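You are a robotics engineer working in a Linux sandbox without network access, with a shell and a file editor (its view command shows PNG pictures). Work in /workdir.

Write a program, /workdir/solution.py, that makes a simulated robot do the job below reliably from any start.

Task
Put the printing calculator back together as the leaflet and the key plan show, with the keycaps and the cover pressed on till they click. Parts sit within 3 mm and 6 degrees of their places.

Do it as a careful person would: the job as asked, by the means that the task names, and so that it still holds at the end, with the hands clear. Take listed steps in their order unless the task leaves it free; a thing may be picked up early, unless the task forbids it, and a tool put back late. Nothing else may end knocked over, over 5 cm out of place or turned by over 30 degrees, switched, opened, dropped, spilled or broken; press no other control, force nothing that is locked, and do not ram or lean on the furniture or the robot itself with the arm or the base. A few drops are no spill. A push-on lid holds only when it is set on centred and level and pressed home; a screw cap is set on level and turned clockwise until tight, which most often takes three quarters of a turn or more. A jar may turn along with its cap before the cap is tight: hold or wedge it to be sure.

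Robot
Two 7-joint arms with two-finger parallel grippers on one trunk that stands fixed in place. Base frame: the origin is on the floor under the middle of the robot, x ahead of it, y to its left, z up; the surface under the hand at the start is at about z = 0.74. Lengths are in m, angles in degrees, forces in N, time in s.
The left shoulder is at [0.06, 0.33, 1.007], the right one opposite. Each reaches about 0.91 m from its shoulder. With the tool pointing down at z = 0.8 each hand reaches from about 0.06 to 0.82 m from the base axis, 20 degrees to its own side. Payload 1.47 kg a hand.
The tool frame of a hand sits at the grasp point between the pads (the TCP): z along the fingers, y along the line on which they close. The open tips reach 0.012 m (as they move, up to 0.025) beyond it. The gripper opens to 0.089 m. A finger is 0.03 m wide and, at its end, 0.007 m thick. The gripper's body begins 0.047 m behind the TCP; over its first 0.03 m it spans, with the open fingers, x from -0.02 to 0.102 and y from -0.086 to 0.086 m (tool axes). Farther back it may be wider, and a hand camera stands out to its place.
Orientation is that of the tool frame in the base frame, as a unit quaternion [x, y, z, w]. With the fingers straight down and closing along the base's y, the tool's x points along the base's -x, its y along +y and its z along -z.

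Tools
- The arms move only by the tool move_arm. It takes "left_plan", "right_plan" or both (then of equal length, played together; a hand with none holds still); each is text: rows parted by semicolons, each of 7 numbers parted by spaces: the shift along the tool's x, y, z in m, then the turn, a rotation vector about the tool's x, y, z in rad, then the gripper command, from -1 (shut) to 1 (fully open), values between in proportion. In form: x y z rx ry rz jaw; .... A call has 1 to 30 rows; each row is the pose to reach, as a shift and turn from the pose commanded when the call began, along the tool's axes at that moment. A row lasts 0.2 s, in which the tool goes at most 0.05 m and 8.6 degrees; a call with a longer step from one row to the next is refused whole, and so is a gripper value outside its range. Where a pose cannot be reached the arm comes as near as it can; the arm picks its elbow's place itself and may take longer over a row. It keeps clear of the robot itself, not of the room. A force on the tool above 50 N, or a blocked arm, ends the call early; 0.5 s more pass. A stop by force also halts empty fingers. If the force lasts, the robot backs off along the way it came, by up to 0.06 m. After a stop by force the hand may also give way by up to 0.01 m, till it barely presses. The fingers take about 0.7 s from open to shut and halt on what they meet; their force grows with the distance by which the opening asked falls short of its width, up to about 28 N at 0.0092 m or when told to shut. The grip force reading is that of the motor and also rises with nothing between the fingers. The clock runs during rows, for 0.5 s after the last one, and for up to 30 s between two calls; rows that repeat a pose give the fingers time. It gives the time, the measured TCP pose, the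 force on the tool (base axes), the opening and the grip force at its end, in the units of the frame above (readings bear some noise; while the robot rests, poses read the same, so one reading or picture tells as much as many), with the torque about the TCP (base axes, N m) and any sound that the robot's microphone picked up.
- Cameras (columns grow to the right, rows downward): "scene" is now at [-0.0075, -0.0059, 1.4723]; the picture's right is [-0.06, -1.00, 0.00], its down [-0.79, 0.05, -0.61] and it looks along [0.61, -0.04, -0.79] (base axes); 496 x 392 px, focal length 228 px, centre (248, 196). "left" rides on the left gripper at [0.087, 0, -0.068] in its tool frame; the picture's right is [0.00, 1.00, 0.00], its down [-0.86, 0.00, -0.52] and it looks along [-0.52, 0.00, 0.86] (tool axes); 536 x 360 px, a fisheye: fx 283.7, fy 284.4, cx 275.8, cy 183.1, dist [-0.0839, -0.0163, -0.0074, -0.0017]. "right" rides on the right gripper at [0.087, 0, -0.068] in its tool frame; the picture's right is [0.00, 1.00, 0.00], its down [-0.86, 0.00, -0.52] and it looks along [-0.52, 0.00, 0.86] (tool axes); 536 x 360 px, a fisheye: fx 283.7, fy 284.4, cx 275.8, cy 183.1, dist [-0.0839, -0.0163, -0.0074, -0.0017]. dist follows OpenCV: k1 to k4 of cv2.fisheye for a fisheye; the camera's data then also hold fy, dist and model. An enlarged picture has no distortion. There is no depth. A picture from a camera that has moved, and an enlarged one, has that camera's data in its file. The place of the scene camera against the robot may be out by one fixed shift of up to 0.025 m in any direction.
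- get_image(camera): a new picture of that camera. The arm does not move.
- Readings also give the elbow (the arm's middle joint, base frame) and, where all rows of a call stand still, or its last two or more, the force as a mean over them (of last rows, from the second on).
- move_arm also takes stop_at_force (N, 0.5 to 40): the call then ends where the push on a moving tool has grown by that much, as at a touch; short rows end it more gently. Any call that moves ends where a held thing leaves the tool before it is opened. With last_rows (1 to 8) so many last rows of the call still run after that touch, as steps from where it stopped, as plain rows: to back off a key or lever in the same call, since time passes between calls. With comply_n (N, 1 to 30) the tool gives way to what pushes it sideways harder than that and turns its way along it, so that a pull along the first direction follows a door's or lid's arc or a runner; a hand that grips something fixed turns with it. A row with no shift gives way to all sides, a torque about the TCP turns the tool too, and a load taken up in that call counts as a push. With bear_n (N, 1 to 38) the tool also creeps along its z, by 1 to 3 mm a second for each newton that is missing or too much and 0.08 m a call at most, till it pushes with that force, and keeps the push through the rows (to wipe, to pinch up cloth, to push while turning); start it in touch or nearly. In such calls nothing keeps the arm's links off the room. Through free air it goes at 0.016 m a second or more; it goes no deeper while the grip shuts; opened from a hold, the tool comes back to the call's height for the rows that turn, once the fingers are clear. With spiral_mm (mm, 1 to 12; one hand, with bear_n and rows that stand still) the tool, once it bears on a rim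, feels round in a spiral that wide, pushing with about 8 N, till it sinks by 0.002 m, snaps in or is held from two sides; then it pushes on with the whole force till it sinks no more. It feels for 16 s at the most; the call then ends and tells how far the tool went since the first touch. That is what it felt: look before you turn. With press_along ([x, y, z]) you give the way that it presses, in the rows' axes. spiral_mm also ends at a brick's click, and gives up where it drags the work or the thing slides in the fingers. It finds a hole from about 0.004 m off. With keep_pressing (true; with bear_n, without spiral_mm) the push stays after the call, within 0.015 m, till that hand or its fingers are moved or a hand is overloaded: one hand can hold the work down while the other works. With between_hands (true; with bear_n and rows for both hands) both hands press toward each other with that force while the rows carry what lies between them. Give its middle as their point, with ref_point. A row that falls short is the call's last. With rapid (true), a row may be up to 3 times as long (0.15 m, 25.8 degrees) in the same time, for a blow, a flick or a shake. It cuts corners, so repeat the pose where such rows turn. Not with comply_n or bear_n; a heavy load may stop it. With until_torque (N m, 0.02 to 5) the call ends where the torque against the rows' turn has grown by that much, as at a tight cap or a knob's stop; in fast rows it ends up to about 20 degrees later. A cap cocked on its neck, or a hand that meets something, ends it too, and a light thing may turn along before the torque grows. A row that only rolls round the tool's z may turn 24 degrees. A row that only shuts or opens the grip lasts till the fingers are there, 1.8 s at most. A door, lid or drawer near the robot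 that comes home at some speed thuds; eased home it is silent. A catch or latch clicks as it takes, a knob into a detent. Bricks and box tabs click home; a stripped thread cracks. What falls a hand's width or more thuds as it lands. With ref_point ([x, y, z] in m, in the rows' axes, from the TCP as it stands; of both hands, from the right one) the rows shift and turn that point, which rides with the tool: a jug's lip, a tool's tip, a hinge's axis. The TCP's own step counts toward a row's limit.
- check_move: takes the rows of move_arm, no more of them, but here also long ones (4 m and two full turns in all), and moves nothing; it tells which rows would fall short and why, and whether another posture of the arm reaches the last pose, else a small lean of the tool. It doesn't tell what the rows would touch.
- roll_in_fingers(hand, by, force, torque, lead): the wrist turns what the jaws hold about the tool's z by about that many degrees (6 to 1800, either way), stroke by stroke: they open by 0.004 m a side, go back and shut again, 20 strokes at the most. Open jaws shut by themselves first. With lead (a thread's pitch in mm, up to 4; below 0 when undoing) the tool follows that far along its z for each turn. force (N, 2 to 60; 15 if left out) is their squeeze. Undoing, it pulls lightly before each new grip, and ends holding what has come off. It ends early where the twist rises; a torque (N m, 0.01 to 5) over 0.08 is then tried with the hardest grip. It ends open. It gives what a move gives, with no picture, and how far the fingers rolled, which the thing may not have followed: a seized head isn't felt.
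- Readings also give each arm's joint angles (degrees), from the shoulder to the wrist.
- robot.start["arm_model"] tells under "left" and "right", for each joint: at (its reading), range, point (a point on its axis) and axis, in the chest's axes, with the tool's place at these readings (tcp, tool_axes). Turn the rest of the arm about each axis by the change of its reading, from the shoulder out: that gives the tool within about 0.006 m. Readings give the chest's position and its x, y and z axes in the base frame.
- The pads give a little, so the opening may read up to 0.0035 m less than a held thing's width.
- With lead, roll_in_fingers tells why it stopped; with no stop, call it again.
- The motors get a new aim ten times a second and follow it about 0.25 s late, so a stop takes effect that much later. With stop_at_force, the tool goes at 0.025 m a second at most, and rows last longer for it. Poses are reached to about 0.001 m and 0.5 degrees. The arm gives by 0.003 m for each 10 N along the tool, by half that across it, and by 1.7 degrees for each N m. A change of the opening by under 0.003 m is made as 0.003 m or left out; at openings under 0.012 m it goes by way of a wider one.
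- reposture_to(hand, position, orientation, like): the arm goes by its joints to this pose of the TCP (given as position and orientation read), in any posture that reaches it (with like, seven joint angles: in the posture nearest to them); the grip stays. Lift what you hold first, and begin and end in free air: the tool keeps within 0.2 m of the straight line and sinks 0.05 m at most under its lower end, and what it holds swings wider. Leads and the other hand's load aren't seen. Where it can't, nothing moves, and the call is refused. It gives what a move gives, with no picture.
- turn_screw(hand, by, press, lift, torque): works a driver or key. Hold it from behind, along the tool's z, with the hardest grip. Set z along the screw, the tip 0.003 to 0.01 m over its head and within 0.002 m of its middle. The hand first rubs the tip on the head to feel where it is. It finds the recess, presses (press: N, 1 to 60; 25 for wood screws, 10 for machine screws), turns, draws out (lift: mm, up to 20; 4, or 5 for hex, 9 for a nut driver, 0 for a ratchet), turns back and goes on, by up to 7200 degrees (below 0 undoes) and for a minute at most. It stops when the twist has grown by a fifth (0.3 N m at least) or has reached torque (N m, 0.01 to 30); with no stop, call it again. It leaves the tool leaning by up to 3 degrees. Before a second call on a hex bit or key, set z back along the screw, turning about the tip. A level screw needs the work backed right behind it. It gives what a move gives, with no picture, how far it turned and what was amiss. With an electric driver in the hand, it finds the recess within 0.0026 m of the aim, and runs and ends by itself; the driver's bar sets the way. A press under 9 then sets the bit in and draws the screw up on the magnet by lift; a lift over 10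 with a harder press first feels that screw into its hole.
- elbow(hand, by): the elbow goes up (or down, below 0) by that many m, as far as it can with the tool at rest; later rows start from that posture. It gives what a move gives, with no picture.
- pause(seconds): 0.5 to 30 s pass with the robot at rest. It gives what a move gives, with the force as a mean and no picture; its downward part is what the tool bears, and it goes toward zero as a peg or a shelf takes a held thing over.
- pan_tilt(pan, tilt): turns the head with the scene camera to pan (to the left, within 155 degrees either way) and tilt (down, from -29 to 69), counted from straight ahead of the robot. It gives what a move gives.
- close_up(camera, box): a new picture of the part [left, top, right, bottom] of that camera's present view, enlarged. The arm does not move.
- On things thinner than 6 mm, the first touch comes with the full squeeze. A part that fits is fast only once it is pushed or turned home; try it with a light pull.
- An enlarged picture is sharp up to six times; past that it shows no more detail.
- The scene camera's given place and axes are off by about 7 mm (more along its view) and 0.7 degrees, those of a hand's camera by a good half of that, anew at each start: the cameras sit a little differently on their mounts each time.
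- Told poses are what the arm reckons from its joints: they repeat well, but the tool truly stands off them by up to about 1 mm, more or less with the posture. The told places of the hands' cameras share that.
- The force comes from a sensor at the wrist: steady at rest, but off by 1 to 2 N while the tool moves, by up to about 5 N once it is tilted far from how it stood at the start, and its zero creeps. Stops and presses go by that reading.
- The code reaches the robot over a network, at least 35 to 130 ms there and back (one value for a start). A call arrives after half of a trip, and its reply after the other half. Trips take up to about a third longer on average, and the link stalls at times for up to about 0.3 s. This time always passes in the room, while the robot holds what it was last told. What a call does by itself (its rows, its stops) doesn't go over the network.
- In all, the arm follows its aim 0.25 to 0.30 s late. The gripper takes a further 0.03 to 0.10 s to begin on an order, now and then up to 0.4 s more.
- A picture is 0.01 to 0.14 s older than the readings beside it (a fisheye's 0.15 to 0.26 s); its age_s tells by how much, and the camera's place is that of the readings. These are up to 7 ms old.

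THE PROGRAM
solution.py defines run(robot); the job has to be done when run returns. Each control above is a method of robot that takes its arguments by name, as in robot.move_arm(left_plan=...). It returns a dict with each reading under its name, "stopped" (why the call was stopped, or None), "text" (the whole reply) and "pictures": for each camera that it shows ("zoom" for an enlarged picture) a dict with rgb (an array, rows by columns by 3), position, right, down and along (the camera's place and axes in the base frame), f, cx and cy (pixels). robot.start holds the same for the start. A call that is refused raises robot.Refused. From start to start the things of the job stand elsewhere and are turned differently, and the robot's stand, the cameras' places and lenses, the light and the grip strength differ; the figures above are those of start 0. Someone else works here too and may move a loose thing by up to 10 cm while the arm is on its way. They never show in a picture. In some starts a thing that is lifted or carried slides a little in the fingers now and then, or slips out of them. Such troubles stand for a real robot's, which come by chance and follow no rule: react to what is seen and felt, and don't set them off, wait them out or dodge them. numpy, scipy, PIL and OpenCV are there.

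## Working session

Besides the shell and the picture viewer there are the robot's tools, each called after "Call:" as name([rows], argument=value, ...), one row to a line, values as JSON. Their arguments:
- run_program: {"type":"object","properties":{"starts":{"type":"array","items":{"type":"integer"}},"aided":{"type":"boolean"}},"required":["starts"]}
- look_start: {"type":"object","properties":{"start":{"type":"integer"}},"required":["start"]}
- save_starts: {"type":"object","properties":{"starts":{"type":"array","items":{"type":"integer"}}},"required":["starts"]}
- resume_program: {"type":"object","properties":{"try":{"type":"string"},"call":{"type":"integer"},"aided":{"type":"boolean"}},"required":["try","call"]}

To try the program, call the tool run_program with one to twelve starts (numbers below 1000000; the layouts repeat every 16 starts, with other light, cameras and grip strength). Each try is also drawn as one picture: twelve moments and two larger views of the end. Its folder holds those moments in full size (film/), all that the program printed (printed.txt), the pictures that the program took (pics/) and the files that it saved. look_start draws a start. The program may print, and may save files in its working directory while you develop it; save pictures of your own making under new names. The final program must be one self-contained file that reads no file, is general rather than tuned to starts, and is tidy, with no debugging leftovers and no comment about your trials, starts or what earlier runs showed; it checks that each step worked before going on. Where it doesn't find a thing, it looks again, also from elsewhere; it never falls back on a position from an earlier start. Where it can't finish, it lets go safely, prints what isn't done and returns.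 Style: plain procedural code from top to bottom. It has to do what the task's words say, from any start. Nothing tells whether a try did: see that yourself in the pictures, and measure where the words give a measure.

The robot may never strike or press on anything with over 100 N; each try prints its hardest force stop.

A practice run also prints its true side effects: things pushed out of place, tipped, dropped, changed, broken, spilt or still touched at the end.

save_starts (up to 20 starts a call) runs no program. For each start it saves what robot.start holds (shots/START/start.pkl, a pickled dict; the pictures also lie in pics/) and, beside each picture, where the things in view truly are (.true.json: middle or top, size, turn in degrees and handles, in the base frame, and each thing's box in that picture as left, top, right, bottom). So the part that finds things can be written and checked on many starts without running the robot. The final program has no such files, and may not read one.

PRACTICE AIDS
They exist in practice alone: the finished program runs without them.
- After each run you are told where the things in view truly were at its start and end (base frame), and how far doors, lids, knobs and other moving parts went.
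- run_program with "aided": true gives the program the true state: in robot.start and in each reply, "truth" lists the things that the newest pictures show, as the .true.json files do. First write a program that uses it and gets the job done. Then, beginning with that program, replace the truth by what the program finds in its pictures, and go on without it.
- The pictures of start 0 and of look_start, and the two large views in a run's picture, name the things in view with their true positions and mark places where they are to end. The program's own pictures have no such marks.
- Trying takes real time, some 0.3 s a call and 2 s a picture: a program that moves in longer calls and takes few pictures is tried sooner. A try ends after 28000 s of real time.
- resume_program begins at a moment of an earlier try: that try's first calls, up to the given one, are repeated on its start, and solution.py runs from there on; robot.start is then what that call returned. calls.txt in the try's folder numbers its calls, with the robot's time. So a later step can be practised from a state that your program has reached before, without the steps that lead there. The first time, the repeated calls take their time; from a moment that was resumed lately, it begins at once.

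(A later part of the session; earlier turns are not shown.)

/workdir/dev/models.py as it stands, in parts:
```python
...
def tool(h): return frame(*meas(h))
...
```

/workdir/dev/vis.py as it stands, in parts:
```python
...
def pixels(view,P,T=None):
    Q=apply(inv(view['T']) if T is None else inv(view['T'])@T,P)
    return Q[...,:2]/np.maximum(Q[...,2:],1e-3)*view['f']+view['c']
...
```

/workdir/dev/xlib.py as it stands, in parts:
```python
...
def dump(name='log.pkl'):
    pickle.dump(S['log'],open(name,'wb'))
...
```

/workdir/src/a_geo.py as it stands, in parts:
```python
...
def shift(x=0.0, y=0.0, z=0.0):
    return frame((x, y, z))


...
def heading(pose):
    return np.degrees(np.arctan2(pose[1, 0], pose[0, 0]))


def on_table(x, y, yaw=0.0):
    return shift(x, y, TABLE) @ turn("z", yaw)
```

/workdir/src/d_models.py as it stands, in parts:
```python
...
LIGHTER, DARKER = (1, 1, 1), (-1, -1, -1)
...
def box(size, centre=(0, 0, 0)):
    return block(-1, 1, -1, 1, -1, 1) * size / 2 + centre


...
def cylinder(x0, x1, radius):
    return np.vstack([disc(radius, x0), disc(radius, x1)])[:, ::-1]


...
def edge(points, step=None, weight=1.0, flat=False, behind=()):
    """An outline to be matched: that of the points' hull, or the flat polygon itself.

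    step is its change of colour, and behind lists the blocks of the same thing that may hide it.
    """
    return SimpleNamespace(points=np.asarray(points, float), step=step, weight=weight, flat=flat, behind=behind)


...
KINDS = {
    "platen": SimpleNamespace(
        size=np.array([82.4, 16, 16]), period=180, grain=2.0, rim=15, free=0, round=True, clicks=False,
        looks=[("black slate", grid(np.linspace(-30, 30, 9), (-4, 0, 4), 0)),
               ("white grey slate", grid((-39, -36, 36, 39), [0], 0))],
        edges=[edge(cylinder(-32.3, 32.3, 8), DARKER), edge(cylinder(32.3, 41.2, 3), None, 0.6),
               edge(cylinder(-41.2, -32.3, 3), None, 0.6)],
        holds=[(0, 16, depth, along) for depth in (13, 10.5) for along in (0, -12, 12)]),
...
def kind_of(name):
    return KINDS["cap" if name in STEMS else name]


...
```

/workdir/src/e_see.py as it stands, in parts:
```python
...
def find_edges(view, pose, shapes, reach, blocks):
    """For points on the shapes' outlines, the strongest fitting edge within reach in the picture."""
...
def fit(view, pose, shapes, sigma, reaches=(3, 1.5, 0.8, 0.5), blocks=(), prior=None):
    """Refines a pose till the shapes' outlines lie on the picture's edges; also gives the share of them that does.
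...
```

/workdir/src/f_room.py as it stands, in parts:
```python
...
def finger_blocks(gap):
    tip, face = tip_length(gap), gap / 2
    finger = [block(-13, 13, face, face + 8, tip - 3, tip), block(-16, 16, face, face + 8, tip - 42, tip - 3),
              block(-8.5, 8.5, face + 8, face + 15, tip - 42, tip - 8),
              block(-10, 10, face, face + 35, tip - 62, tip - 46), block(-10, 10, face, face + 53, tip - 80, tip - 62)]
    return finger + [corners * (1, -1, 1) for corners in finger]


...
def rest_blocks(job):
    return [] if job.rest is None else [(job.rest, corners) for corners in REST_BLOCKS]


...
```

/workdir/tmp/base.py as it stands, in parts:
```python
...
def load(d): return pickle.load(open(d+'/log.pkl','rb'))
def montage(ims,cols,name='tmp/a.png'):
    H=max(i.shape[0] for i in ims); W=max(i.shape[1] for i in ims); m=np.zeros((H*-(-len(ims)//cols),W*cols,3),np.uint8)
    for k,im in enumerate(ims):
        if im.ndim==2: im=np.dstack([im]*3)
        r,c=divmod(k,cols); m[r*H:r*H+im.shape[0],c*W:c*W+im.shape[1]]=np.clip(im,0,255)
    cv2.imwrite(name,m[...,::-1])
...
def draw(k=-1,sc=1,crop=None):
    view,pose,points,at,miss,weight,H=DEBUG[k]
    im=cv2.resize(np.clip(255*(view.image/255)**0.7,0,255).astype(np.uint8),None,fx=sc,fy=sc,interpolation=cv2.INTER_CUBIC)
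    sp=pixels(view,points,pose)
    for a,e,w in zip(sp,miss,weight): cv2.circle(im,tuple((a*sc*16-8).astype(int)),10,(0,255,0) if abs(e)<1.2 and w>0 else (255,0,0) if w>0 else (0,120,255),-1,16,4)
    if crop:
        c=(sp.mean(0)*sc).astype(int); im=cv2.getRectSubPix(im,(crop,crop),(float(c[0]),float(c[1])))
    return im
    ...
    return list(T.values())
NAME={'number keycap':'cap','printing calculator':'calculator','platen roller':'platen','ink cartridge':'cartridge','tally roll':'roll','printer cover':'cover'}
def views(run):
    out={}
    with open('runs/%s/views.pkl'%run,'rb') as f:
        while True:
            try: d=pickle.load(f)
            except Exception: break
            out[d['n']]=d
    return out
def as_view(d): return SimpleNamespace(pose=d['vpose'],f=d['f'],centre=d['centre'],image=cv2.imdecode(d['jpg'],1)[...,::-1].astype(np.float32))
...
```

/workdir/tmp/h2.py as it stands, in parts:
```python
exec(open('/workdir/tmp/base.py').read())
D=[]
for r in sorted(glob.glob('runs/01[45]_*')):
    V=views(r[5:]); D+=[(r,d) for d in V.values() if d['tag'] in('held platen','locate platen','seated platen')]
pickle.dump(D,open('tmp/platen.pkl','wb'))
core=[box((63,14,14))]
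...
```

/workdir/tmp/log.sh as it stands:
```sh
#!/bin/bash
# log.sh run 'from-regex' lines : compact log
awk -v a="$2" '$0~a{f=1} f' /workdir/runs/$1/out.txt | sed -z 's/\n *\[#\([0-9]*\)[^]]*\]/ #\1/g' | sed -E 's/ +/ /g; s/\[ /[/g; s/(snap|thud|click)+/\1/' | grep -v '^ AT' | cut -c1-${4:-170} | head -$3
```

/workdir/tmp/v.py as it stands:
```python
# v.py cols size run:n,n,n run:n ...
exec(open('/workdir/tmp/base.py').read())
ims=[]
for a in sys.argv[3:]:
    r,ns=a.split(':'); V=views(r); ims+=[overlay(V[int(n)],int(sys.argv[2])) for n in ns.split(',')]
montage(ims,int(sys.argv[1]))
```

```bash
cd /workdir; cat > tmp/h3.py <<'E'
exec(open('/workdir/tmp/base.py').read())
D=pickle.load(open('tmp/platen.pkl','rb'))
core=[box((63,14,14))]
for B,L,Rr in [(32.3,42.5,8),(32.3,42.8,7.9)]:
    E=[edge(cylinder(-B,B,Rr),DARKER),edge(cylinder(B,L,3),None,1,behind=core),edge(cylinder(-L,-B,3),None,1,behind=core)]
    R={}
    for r,d in D:
        v=as_view(d); t=d['tag'].split()[0]
        if t=='held': continue
        p0=on_table(*d['pose'][:2,3],heading(d['pose']))@shift(z=8 if t=='locate' else 43.6)
        if abs(d['pose'][2,3]-p0[2,3])>1.5: continue
        p,s=fit(v,p0,E,(3,3,0.01,0.01,0.01,5),(2,1.5,0.8,0.5))
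        for k,e in enumerate(E):
            f=find_edges(v,p,[e],1.5,[])
            if not f: continue
            pts,at,out,w,sc=f; miss=-((pixels(v,pts,p)-at)*out).sum(1)/sc
            ax=pixels(v,pts+(1,0,0),p)-pixels(v,pts,p); al=abs((ax*out).sum(1))/norm(ax,axis=1)
            for nm,m in (('side',al<0.15),('end',(al>0.85)&(abs(pts[:,0])>(B-1 if k==0 else L-1))),('base',(al>0.85)&(abs(pts[:,0])<B+1)&(k>0))):
                m=m&(w>0)
                if m.any(): R.setdefault((t,'body' if k==0 else 'pin',nm),[]).append(np.median(miss[m]))
    print(B,L,Rr)
    for k,v in sorted(R.items()): print('  ',k,len(v),np.percentile(v,(25,50,75)).round(2))
E
timeout 500 python tmp/h3.py
```

```text
32.3 42.5 8
   ('locate', 'body', 'end') 32 [-0.03  0.    0.03]
   ('locate', 'body', 'side') 32 [-0.06 -0.03 -0.  ]
   ('locate', 'pin', 'base') 17 [-0.12 -0.05  0.05]
   ('locate', 'pin', 'end') 59 [-0.9  -0.25 -0.08]
   ('locate', 'pin', 'side') 64 [-1.05 -0.73 -0.16]
   ('seated', 'body', 'end') 14 [-0.5  -0.11  0.11]
   ('seated', 'body', 'side') 14 [-0.01  0.    0.01]
   ('seated', 'pin', 'base') 14 [-0.03 -0.    0.33]
   ('seated', 'pin', 'end') 28 [-0.6  -0.03  0.14]
   ('seated', 'pin', 'side') 28 [-0.04  0.13  0.38]
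32.3 42.8 7.9
   ('locate', 'body', 'end') 32 [-0.02 -0.    0.04]
   ('locate', 'body', 'side') 32 [0.03 0.07 0.09]
   ('locate', 'pin', 'base') 17 [-0.1  -0.02  0.05]
   ('locate', 'pin', 'end') 60 [-0.87 -0.46 -0.22]
   ('locate', 'pin', 'side') 64 [-1.14 -0.65 -0.26]
   ('seated', 'body', 'end') 14 [-0.45 -0.01  0.21]
   ('seated', 'body', 'side') 14 [0.06 0.08 0.1 ]
   ('seated', 'pin', 'base') 14 [-0.3   0.02  0.38]
   ('seated', 'pin', 'end') 28 [-0.37 -0.01  0.06]
   ('seated', 'pin', 'side') 28 [-0.02  0.14  0.32]
```

```bash
cd /workdir; sed -i 's/edge(cylinder(32.3, 41.2, 3), None, 0.6),/edge(cylinder(32.3, 42.5, 3), None, 0.5, behind=[box((63, 14, 14))]),/; s/edge(cylinder(-41.2, -32.3, 3), None, 0.6)\]/edge(cylinder(-42.5, -32.3, 3), None, 0.5, behind=[box((63, 14, 14))])]/; s/size=np.array(\[82.4, 16, 16\])/size=np.array([85, 16, 16])/' src/d_models.py; for s in 16 17 21 23 25 27; do tmp/log.sh 014_start$s '=====' 2000 | grep -E 'held [0-9.]' | awk -v s=$s '$4<0.88 || $5!="(0.0,"{print s,$0}'; done
```

```text
16  held 1 share 1.00 (-6.0, 6.0) change [0.46 1.63 -0.37 0.28 0.19 0.02] #89
17  held 8 share 0.50 (8.0, 8.0) change False #57
17  held 8 share 0.81 (-4.0, 4.0) change [0.38 -1.68 0.63 -0.3 0.1 -0.09] #60
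17  held 1 share 0.50 (8.0, 8.0) change False #95
25  held . share 0.61 (8.0, 8.0) change [-4.43 -0.2 -7.59 0.1 11.52 -0.11] #153
25  held . share 0.70 (8.0, 8.0) change [0.61 -0.16 0.19 -0.24 -5.63 0.19] #155
25  held . share 0.62 (8.0, 8.0) change [0.08 0.19 0.57 -0.12 4.15 0.15] #157
25  held . share 0.64 (8.0, 8.0) change [-3.37 0.37 -5.25 0.06 6.91 -0.08] #159
25  held . share 0.56 (8.0, 8.0) change [0.15 -0.07 0.19 -0.01 -0. -0. ] #161
```

```bash
cd /workdir; timeout 100 python tmp/v.py 4 420 014_start16:89 014_start17:57,60,95 014_start25:153,155,159,161; tmp/log.sh 014_start17 '===== 8 0' 24 200;  tmp/log.sh 014_start25 '===== \\. 0' 34 200
```

```text
===== 8 0 384.1
 plan 8 right cost 3.2 [0. 0. 26.08 127.28 127.28 -0. ] [573. 85.] [496. -28.] [573.08 -84.8 787.28]
 located 8 score 1.05 share 1.00 likeness 1.19 [566.43 75.32 747.76 0.01 0.01 33.17] off [-0.55 0.9 0.29] False #56
 down short -0.4 r t 396.1 err [-1.44 -0.62 -0.44] 0.37 F [0.2, 0.2, 0.8] gap 0.0259 snap
 shut r t 397.4 err [-1.54 -0.62 -0.34] 0.26 F [0.0, 0.3, 0.8] gap 0.018 snap
 lifted r t 399.1 err [-1.74 -1.52 -0.54] 0.26 F [0.1, 0.1, 0.6] gap 0.018 snap
 arrived r t 405.8 err [-1.42 -1.21 -0.02] 0.27 F [0.1, 0.3, 0.4] gap 0.018 snap
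 held 8 share 0.50 (8.0, 8.0) change False #57
 put down r t 414.7 err [-2.1 -0.9 -0.3] 0.15 F [0.0, 0.3, 0.8] gap 0.018 snap
 FAILED 8
===== 8 1 421.6
 calculator found 0.9506849315068493
survey: kept ['00', '9', '3', '.', '5', '4', '8', '2', '0', '6', '1'] leads [] #58
 plan 8 left cost 4.1 [-0. -0. 26.08 -127.28 127.28 0. ] [491. -30.] [586. -143.] [573.05 -84.87 787.47]
 located 8 score 0.97 share 0.92 likeness 1.19 [563.86 72.19 747.74 -0.01 -0. 33.19] off [-2.57 -3.14 -0.02] False #59
 down short -0.4 l t 445.0 err [0.44 1.11 -0.42] 0.24 F [-0.3, 0.0, 0.3] gap 0.0256 snap
 shut l t 446.4 err [0.54 1.01 -0.32] 0.24 F [-0.3, -0.1, 0.4] gap 0.018 snap
 lifted l t 448.1 err [0.04 0.51 -0.42] 0.24 F [0.0, 0.2, 0.1] gap 0.018 snap
 arrived l t 455.1 err [0.13 0.62 -0.63] 0.32 F [-0.6, 0.2, -0.1] gap 0.018 snap
 held 8 share 0.81 (-4.0, 4.0) change [0.38 -1.68 0.63 -0.3 0.1 -0.09] #60
 calc share 0.95 change [1.36 0.54 -0.25 -0.02 -0.04 0.01] #61
 held 8 share 1.00 (0.0, 0.0) change [0.33 0.29 -0.65 0.23 0.16 0.21] #62
 calc share 0.94 change [-0.14 0.06 0.17 -0.01 -0.04 -0.04] #63
 trial [0. 0.] short -0.8 l t 461.6 err [-0.03 0.33 -0.81] 0.44 F [-0.9, -0.3, -0.4] gap 0.018 
===== . 0 1040.1
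 plan . left cost 3.6 [-0. -0. 26.08 -127.28 127.28 0. ] [385. 49.] [410. -124.] [382.16 -27.03 787.71]
 located . score 1.00 share 0.97 likeness 1.18 [516.77 395.41 747.83 -0.04 0. 147.21] off [0.33 0.38 0.2 ] False #152
 down short -0.0 l t 1051.2 err [-2.56 0.49 -0.01] 0.37 F [-0.6, -0.2, -0.3] gap 0.026 snap
 shut l t 1052.6 err [-2.56 0.49 0.09] 0.37 F [-0.4, -0.3, -0.3] gap 0.0179 snap
 lifted l t 1054.4 err [-2.46 0.69 -0.21] 0.37 F [-0.2, -0.2, -0.2] gap 0.0179 snap
 arrived l t 1063.8 err [-0.44 0.15 -0.27] 0.40 F [-0.3, -0.1, -0.2] gap 0.0179 snap
 held . share 0.61 (8.0, 8.0) change [-4.43 -0.2 -7.59 0.1 11.52 -0.11] #153
 calc share 0.90 change [0.04 -0.32 0.42 0.04 -0.07 0.13] #154
 held . share 0.70 (8.0, 8.0) change [0.61 -0.16 0.19 -0.24 -5.63 0.19] #155
 calc share 0.87 change [-0.22 -0.29 0.1 0.08 -0.04 0.06] #156
 trial [0. 0.] short 10.4 l t 1072.0 err [0. 0. 0.] 0.00 F [-0.3, -0.1, -0.2] gap 0.0179 STOP 
 trial [0.9 0. ] short 10.3 l t 1075.7 err [0. 0. 0.] 0.00 F [-0.4, 0.0, 0.4] gap 0.0179 STOP 
 trial [-0.45 0.78] short 10.3 l t 1079.3 err [0. 0. 0.] 0.00 F [-0.9, 0.1, 0.2] gap 0.0179 STOP 
 trial [-0.45 -0.78] short 10.0 l t 1082.8 err [0. 0. 0.] 0.00 F [-0.1, -0.2, -0.2] gap 0.0179 STOP 
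 held . share 0.62 (8.0, 8.0) change [0.08 0.19 0.57 -0.12 4.15 0.15] #157
 calc share 0.79 change [0.06 0.39 -0.01 0.05 -0.02 0. ] #158
 trial [0. 0.] short 9.2 l t 1088.0 err [0. 0. 0.] 0.00 F [1.3, 1.6, 0.5] gap 0.0179 STOP 
 trial [-0.9 -0. ] short 9.7 l t 1091.5 err [0. 0. 0.] 0.00 F [-0.5, 0.3, 0.2] gap 0.0179 STOP 
 trial [0.45 -0.78] short 9.7 l t 1095.0 err [0. 0. 0.] 0.00 F [-0.6, -0.3, -0.1] gap 0.0179 STOP 
 trial [0.45 0.78] short 10.0 l t 1098.6 err [0. 0. 0.] 0.00 F [-0.6, -0.4, 0.2] gap 0.0179 STOP 
 held . share 0.64 (8.0, 8.0) change [-3.37 0.37 -5.25 0.06 6.91 -0.08] #159
 calc share 0.83 change [0.08 -0.07 0.13 0.01 -0.03 -0.07] #160
 trial [1.7 0. ] short 15.6 l t 1103.9 err [0. 0. 0.] 0.00 F [-0.3, 0.1, -0.3] gap 0.0179 STOP 
 trial [1.2 1.2] short 15.8 l t 1107.6 err [0. 0. 0.] 0.00 F [-1.1, 0.5, 0.3] gap 0.0179 STOP 
 trial [0. 1.7] short 15.7 l t 1111.5 err [0. 0. 0.] 0.00 F [-1.0, 0.3, 0.1] gap 0.0179 STOP 
 trial [-1.2 1.2] short 15.5 l t 1115.3 err [0. 0. 0.] 0.00 F [-1.3, 0.7, 1.4] gap 0.0179 STOP 
 held . share 0.56 (8.0, 8.0) change [0.15 -0.07 0.19 -0.01 -0. -0. ] #161
 calc share 0.85 change [0.03 -0.37 -0.03 0.06 -0.03 0.02] #162
 trial [-1.7 0. ] short 15.2 l t 1120.8 err [0. 0. 0.] 0.00 F [-1.5, 0.9, 1.3] gap 0.0179 STOP 
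 trial [-1.2 -1.2] short 15.0 l t 1124.6 err [0. 0. 0.] 0.00 F [-0.4, 0.1, -0.9] gap 0.0179 STOP 
 trial [-0. -1.7] short 14.7 l t 1128.3 err [0. 0. 0.] 0.00 F [-0.9, 0.4, -0.4] gap 0.0179 STOP 
 trial [1.2 -1.2] short 14.6 l t 1132.1 err [0. 0. 0.] 0.00 F [0.2, -0.2, -0.5] gap 0.0179 STOP 
 put down l t 1142.9 err [0.4 -0.29 -0.65] 0.35 F [-0.4, 0.4, 0.0] gap 0.0179 
```

View /workdir/tmp/a.png

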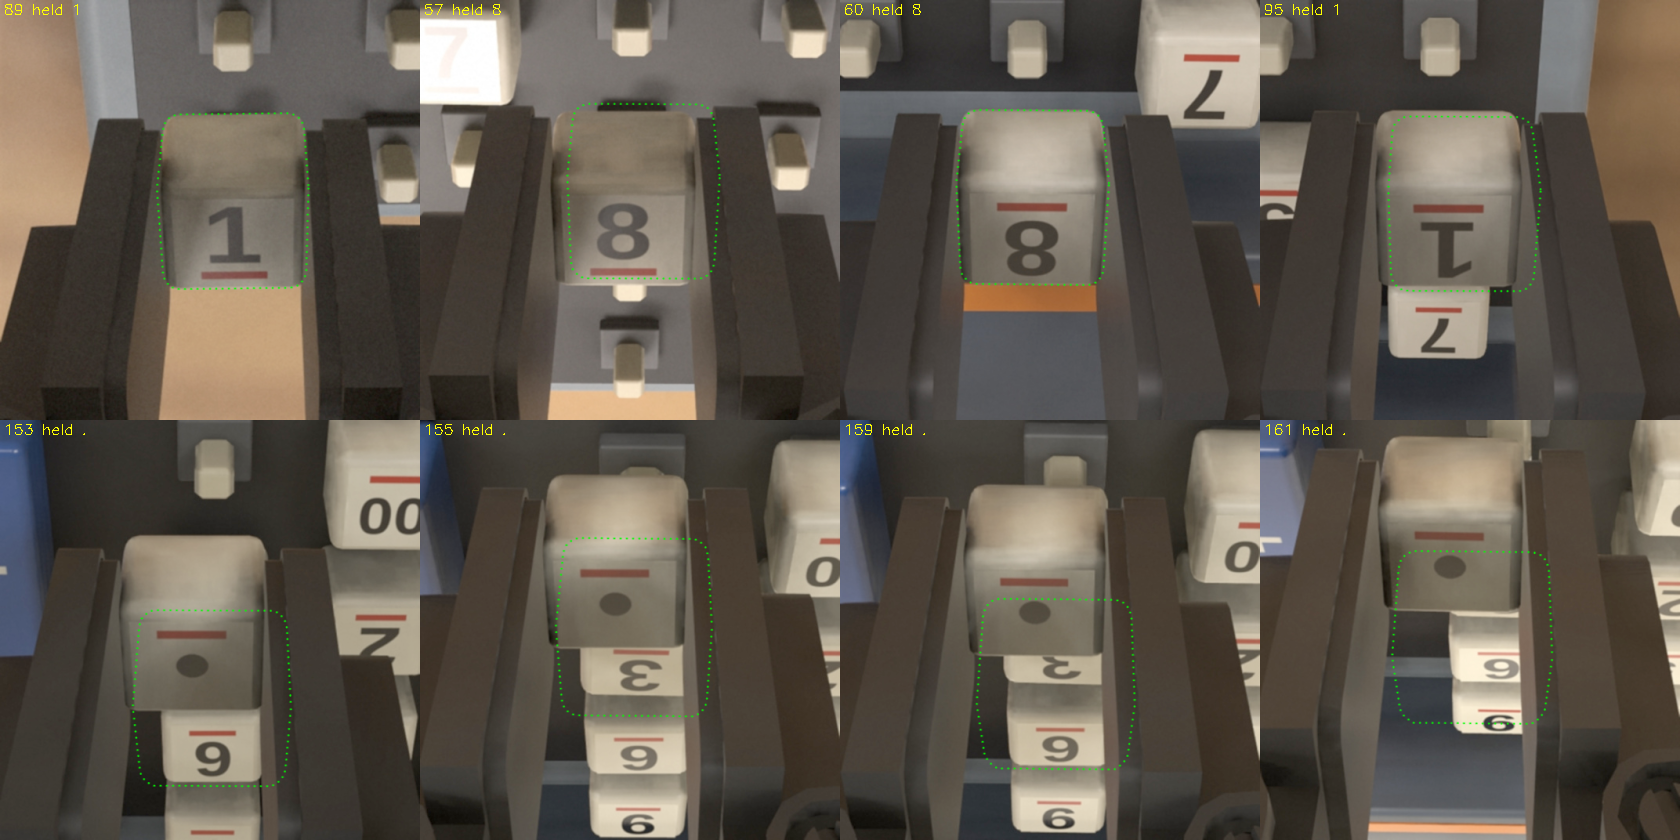

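```bash
cd /workdir; cat > tmp/h4.py <<'E'
exec(open('/workdir/tmp/base.py').read())
if not os.path.exists('tmp/held.pkl'):
    D=[]
    for r in sorted(glob.glob('runs/01[45]_*')):
        V=views(r[5:]); D+=[(r,d) for d in V.values() if d['tag'].startswith('held')]
    pickle.dump(D,open('tmp/held.pkl','wb'))
D=pickle.load(open('tmp/held.pkl','rb'))
W={'platen':16,'roll':57,'cover':56,'cartridge':30}
for nm,variants in (('roll',[(-0.3,0.2,1),None,LIGHTER]),('platen',[0]),('cartridge',[0]),('cover',[0])):
  for var in variants:
    S=[]
    for r,d in D:
        if d['tag']!='held '+nm: continue
        v=as_view(d); tool=d['extra']; held=inv(tool)@d['pose']; held[1,3]=0
        kind=kind_of(nm); axes=abs(held[:3,:3].T)
        sigma = np.r_[axes @ (3, 1.5, 3), axes @ (1.5, 8, 1.5)] * (1, 1, 1, 0.001 if kind.round else 1, 1, 1)
        E=[edge(cylinder(-28.5,28.5,24),var)] if nm=='roll' else kind.edges
        w=(axes[:,1]@kind.size)
        p,s=fit(v,tool@held,E,sigma,(1.4*kind.grain,0.8*kind.grain,0.7,0.4),[(tool,c) for c in finger_blocks(w)])
        S.append((s,*(inv(tool)@p-held)[:3,3]))
    S=np.array(S); print(nm,var,len(S),np.sort(S[:,0]).round(2)[::max(1,len(S)//14)],'y',S[:,2].std().round(2),abs(S[:,1:]).max(0),flush=True)
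E
timeout 500 python tmp/h4.py
```

```text
roll (-0.3, 0.2, 1) 27 [0.56 0.57 0.62 0.62 0.64 0.65 0.65 0.65 0.67 0.68 0.68 0.68 0.68 0.7  0.7  0.7  0.7  0.7  0.71 0.73 0.73 0.73 0.73 0.73 0.74 0.79 0.8 ] y 0.96 [1.9  1.44 1.34]
roll None 27 [0.74 0.77 0.77 0.77 0.77 0.77 0.78 0.78 0.78 0.78 0.78 0.78 0.78 0.79 0.79 0.79 0.79 0.79 0.8  0.8  0.81 0.82 0.82 0.82 0.84 0.85 0.88] y 1.0 [1.94 1.53 1.38]
roll (1, 1, 1) 27 [0.66 0.71 0.71 0.72 0.73 0.74 0.74 0.74 0.75 0.76 0.76 0.76 0.76 0.77 0.77 0.78 0.78 0.78 0.78 0.79 0.8  0.81 0.82 0.82 0.84 0.85 0.89] y 0.97 [1.94 1.46 1.37]
platen 0 33 [0.65 0.66 0.67 0.68 0.71 0.72 0.74 0.75 0.76 0.76 0.77 0.79 0.79 0.81 0.83 0.86 0.91] y 0.5 [1.94 1.15 1.66]
cartridge 0 26 [0.85 0.85 0.86 0.86 0.86 0.86 0.87 0.87 0.87 0.88 0.88 0.89 0.89 0.89 0.89 0.89 0.89 0.9  0.9  0.9  0.91 0.91 0.92 0.94 0.95 0.96] y 0.52 [0.4  1.25 0.34]
cover 0 24 [0.72 0.79 0.84 0.87 0.88 0.88 0.89 0.89 0.89 0.89 0.9  0.91 0.91 0.91 0.91 0.91 0.91 0.91 0.91 0.92 0.92 0.95 0.96 0.97] y 0.58 [0.11 1.47 0.4 ]
```

```bash
cd /workdir; cat > tmp/h5.py <<'E'
exec(open('/workdir/tmp/base.py').read())
D=[x for x in pickle.load(open('tmp/held.pkl','rb')) if x[1]['tag']=='held roll']
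ims=[]
for L,R in ((28.5,24),(28.2,24),(28,24),(27.7,24),(28.5,24.4),(28.5,23.6)):
    S=[]
    for r,d in D:
        v=as_view(d); tool=d['extra']; held=inv(tool)@d['pose']; held[1,3]=0
        axes=abs(held[:3,:3].T); kind=KINDS['roll']
        sigma = np.r_[axes @ (3, 1.5, 3), axes @ (1.5, 8, 1.5)] * (1, 1, 1, 0.001, 1, 1)
        p,s=fit(v,tool@held,[edge(cylinder(-L,L,R))],sigma,(3.5,2,0.7,0.4),[(tool,c) for c in finger_blocks(57)])
        S.append((s,*(inv(tool)@p-held)[:3,3]))
        if L==28.5 and R==24 and len(ims)<4 and len(S)%6==1: ims.append(draw(-1,2,800))
    S=np.array(S); print(L,R,np.percentile(S[:,0],(0,25,50,75,100)).round(2),'y',S[:,2].std().round(2),np.median(S[:,1:],0),flush=True)
montage(ims,2)
E
timeout 500 python tmp/h5.py
```

```text
28.5 24 [0.74 0.78 0.79 0.81 0.88] y 1.0 [-0.01 -0.1   0.02]
28.2 24 [0.77 0.79 0.81 0.84 0.94] y 0.99 [ 0.08  0.11 -0.03]
28 24 [0.7  0.76 0.77 0.79 0.81] y 1.02 [ 0.09 -0.12 -0.06]
27.7 24 [0.54 0.66 0.67 0.72 0.81] y 0.84 [ 0.06 -0.09 -0.04]
28.5 24.4 [0.71 0.76 0.78 0.79 0.81] y 1.04 [-1.36 -0.13  1.44]
28.5 23.6 [0.52 0.59 0.69 0.74 0.79] y 0.8 [ 1.28  0.01 -1.16]
```

View /workdir/tmp/a.png

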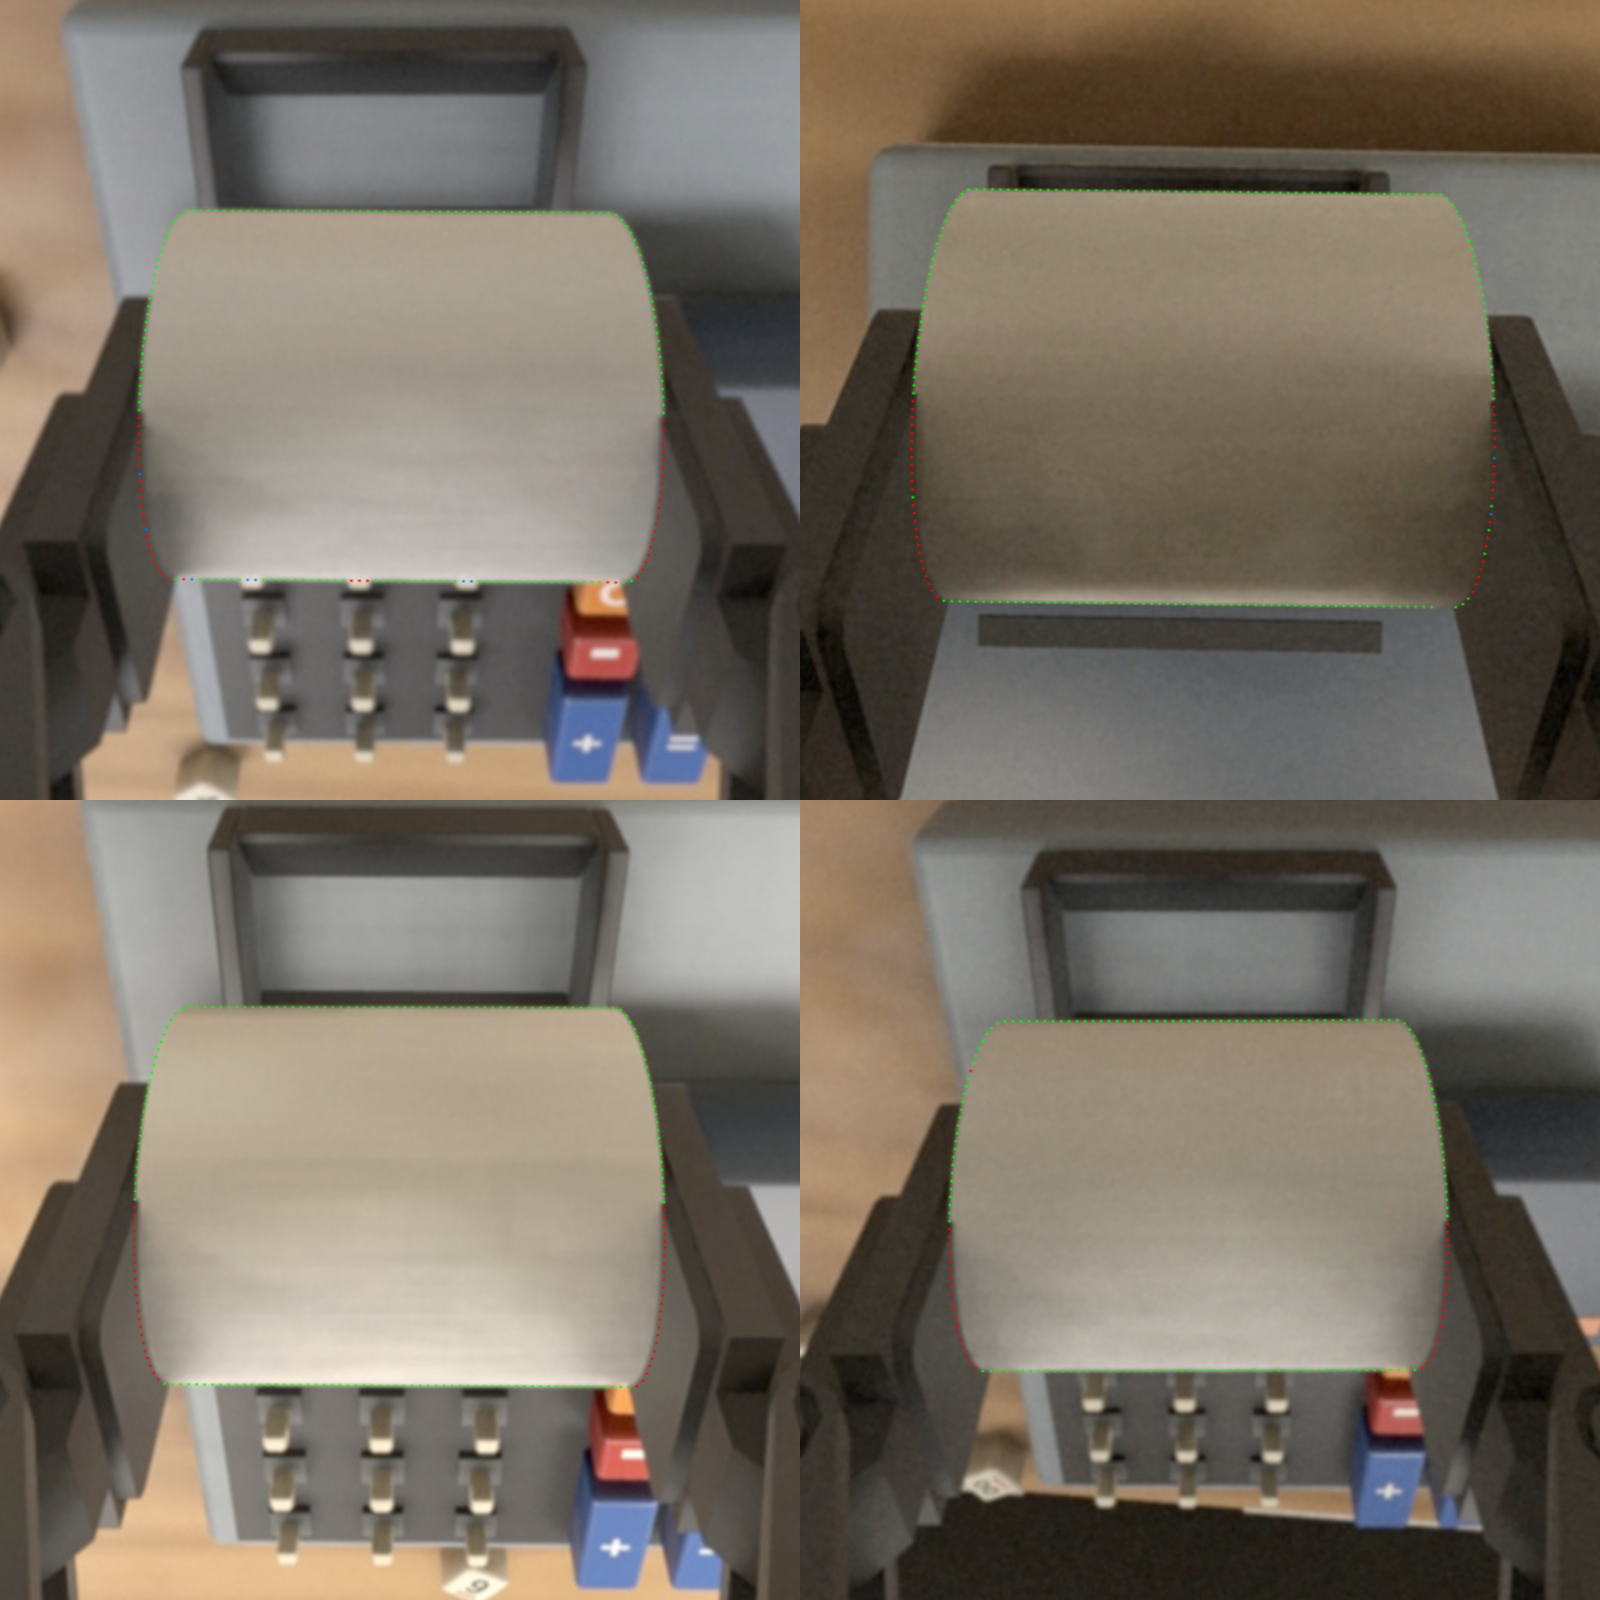

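```bash
cd /workdir; for s in 16 17 18 19 20 21 22 23 24 25 26 27; do tmp/log.sh 014_start$s '=====' 2000 | grep -E 'calc share' | awk -v s=$s '$3<0.6{printf "%s:%s%s ", s,$3,$NF}'; done; echo; timeout 100 python tmp/v.py 4 440 014_start20:44,46,62,66 014_start21:41,43,44,20
```

```text
16:0.56#41 16:0.59#43 16:0.58#65 17:0.58#36 17:0.54#53 20:0.52#44 20:0.41#46 20:0.40#62 20:0.28#66 21:0.50#50 21:0.47#56 21:0.55#62 23:0.57#36 24:0.59#36 27:0.47#53 27:0.53#63 27:0.54#65 27:0.55#66 27:0.57#75 27:0.56#83 27:0.53#90 
```

View /workdir/tmp/a.png

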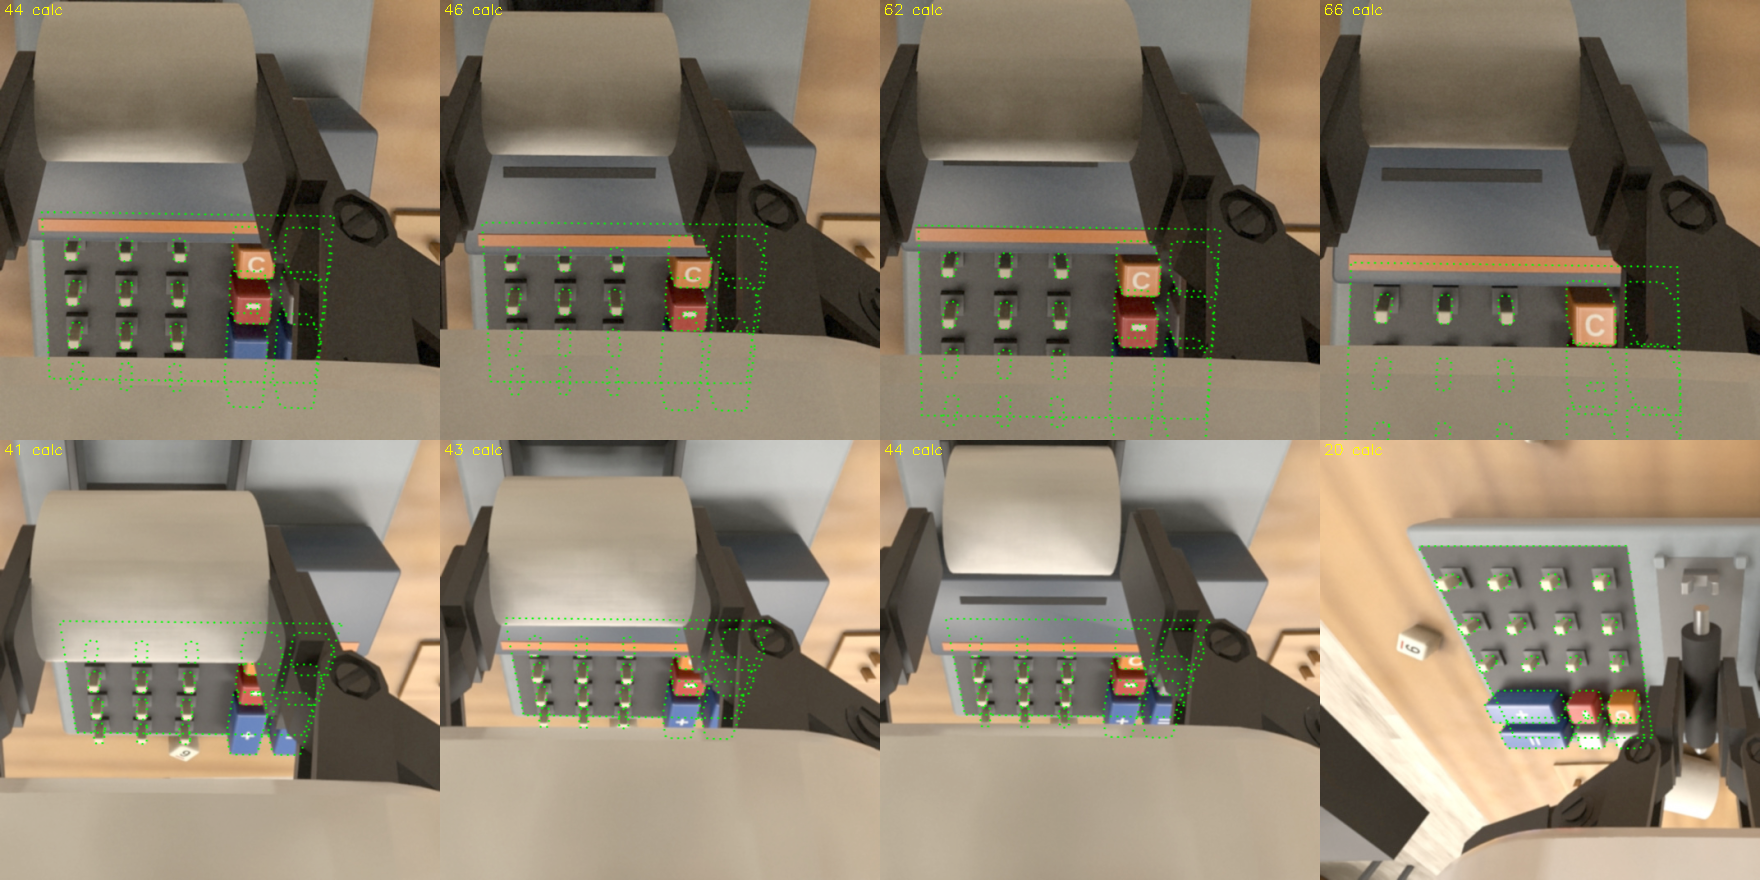

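```bash
cd /workdir; tmp/log.sh 014_start26 'scene mount' 14 220; cat > tmp/r1.py <<'E'
exec(open('/workdir/tmp/base.py').read())
ims=[]
for s in range(16,28):
    j=pickle.load(open('runs/014_start%d/job.pkl'%s,'rb')); V=views('014_start%d'%s)
    d=[d for d in V.values() if d['tag']=='map'][0]; v=as_view(d)
    im=np.clip(255*(v.image/255)**0.8,0,255).astype(np.uint8).copy()
    for p,c in rest_blocks(j): cv2.polylines(im,[cv2.convexHull(pixels(v,c,p).astype(np.int32))],True,(0,255,0),1)
    im=np.rot90(im)[:,:]; im=np.ascontiguousarray(im[60:660,560:1200]); cv2.putText(im,str(s),(3,20),0,0.7,(255,255,0),2)
    ims.append(cv2.resize(im,None,fx=0.72,fy=0.72,interpolation=cv2.INTER_AREA))
montage(ims,4)
E
timeout 100 python tmp/r1.py
```

```text
scene mount [-7.69 6.2 -5. 0.37 -0.44 -0.2 ]
 calculator found 0.8775981524249422
survey: kept [] leads [('cover', [628.0, -344.0]), ('roll', [445.0, -460.0]), ('cartridge', [522.0, -514.0]), ('platen', [344.0, -378.0]), ('cap', [440.0, 202.0]), ('cap', [493.0, 102.0]), ('cap', [546.0, 72.0]), ('cap',
 located roll score 1.02 share 0.67 likeness 1.00 [446.65 -458.43 764.06 0. -0.01 74.93] off [1.65 1.57 0.06] False #2
 located cartridge score 0.99 share 0.93 likeness 1.00 [521.99 -512.95 750.9 -0. 0. 123.37] off [0.49 0.55 -0.2 ] False #3
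 located cover score 0.83 share 0.99 likeness 1.00 [628.58 -343.61 755.7 0.01 0.02 7.1 ] off [0.58 0.39 1.4 ] False #4
 located platen score 1.01 share 0.75 likeness 1.00 [343.56 -377.12 747.97 -0. 0. 148.54] off [-0.44 0.88 -0.03] False #5
 located 4 score 1.05 share 1.00 likeness 0.99 [345.58 -156. 747.46 -0. 0. -124.43] off [1.08 -1. -0.04] False #6
 located 3 score 1.02 share 1.00 likeness 0.99 [422.38 -22.49 747.57 -0. 0. -163.96] off [-0.12 0.51 0.07] False #7
 located 9 score 1.02 share 1.00 likeness 0.99 [413.46 21.39 747.6 -0.02 0.01 162.07] off [1.46 -0.61 0.1 ] False #8
 located 00 score 1.03 share 1.00 likeness 0.99 [494.9 102.08 747.54 -0. 0. -91.13] off [1.9 0.58 0.04] False #9
 located 7 score 1.03 share 1.00 likeness 1.00 [547.73 71.15 747.57 -0. 0. -24.64] off [2.23 -0.35 0.07] False #10
 located 8 score 1.04 share 1.00 likeness 0.99 [532.12 8.11 747.52 0. -0. 156.53] off [1.62 -0.39 0.02] False #11
 located 1 score 1.04 share 1.00 likeness 0.99 [650.69 0.55 747.55 0. 0. -94.12] off [1.69 -0.45 0.05] False #12
```

View /workdir/tmp/a.png

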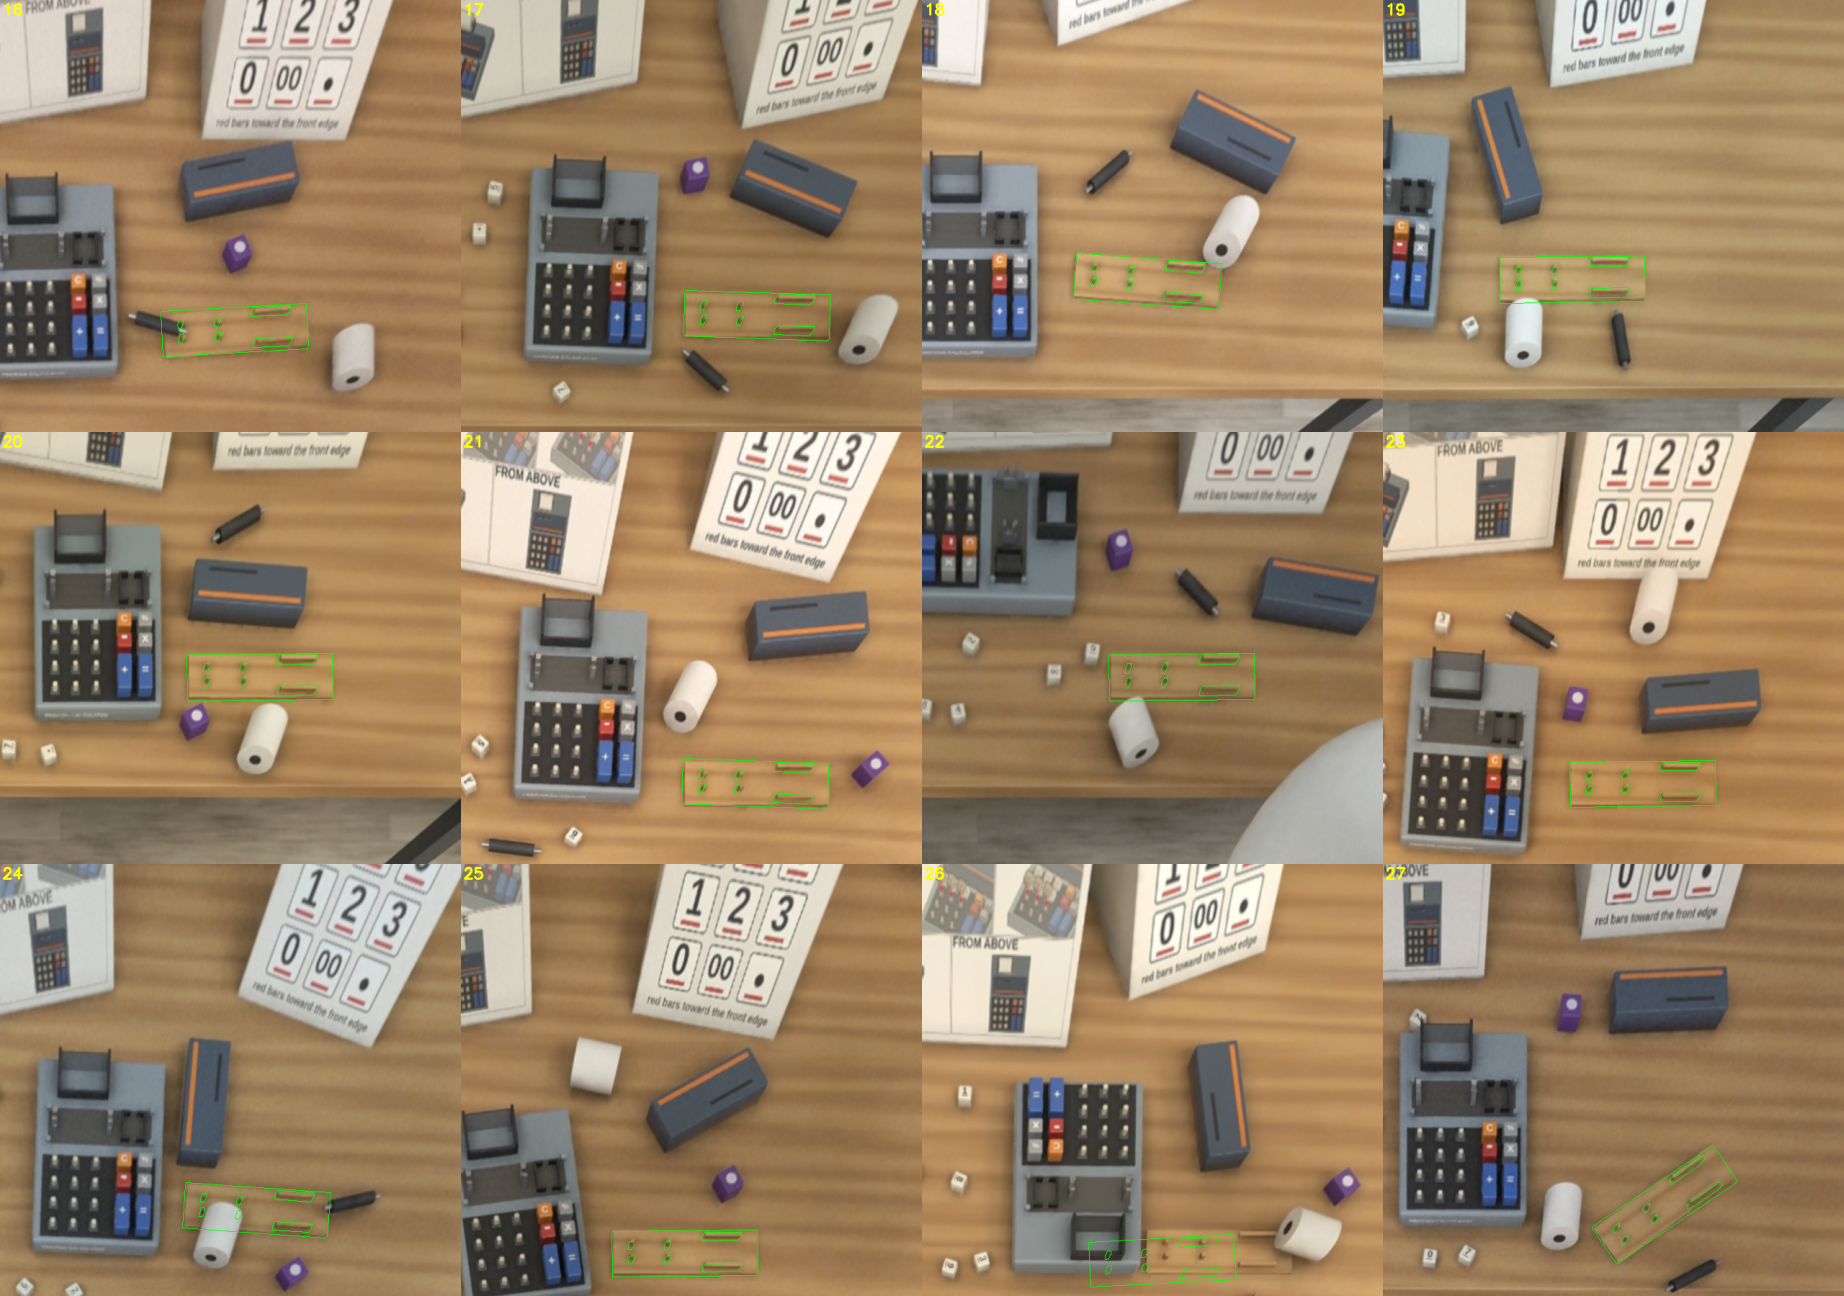

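```bash
cd /workdir; tmp/log.sh 014_start21 'thud' 14 200; tmp/log.sh 014_start21 '=====' 400 200 | grep -n "likeness 0\.[0-7]" | head -4
```

```text
 arrived l t 427.9 err [0. 0. 0.] 0.00 F [-0.3, -0.1, -0.8] gap 0.0 STOP thud
 put down l t 430.5 err [-0.2 -0.2 0. ] 0.20 F [-0.2, 0.3, -0.6] gap 0.0 thud
 FAILED 8
===== 8 1 430.5
 calculator found 0.9104046242774566
survey: kept ['0', '9', '1', '3', '5', '00', '2', '6', '.', '4'] leads [('cap', [382.0, 334.0]), ('cap', [763.0, -130.0])] #66
 located 1 score 0.64 share 0.37 likeness 0.42 [760.3 -127.88 747.5 0. -0. -108.09] off [-2.7 1.62 0. ] False #67
 located 7 score 0.66 share 0.28 likeness 0.47 [761.2 -128.41 747.49 0. -0. 79.55] off [-1.8 1.09 -0.01] False #68
 located 7 score 0.65 share 0.47 likeness 0.01 [759.43 -128.3 747.52 -0. 0. -100.43] off [-3.57 1.2 0.02] False #69
 located 8 score 1.04 share 1.00 likeness 0.55 [382.92 334.52 747.47 0. -0. 159.23] off [0.92 0.52 -0.03] False #70
 located 4 score 1.04 share 1.00 likeness 0.55 [382.85 334.12 747.66 0. -0.01 159.08] off [0.85 0.12 0.16] False #71
 located 4 score 1.03 share 0.98 likeness 0.54 [383.17 334.36 747.66 -0. -0.01 -110.34] off [1.17 0.36 0.16] False #72
 sweep [680. -90. 740.] [('cap', [757.0, -128.0]), ('cap', [542.0, 40.0]), ('cap', [763.0, -88.0]), ('cap', [760.0, -106.0])] #73
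 located 1 score 0.62 share 0.40 likeness 0.45 [759.77 -127.84 747.5 -0. 0. -108.02] off [2.77 0.16 -0. ] False #74
117: located 1 score 0.64 share 0.37 likeness 0.42 [760.3 -127.88 747.5 0. -0. -108.09] off [-2.7 1.62 0. ] False #67
118: located 7 score 0.66 share 0.28 likeness 0.47 [761.2 -128.41 747.49 0. -0. 79.55] off [-1.8 1.09 -0.01] False #68
119: located 7 score 0.65 share 0.47 likeness 0.01 [759.43 -128.3 747.52 -0. 0. -100.43] off [-3.57 1.2 0.02] False #69
120: located 8 score 1.04 share 1.00 likeness 0.55 [382.92 334.52 747.47 0. -0. 159.23] off [0.92 0.52 -0.03] False #70
```

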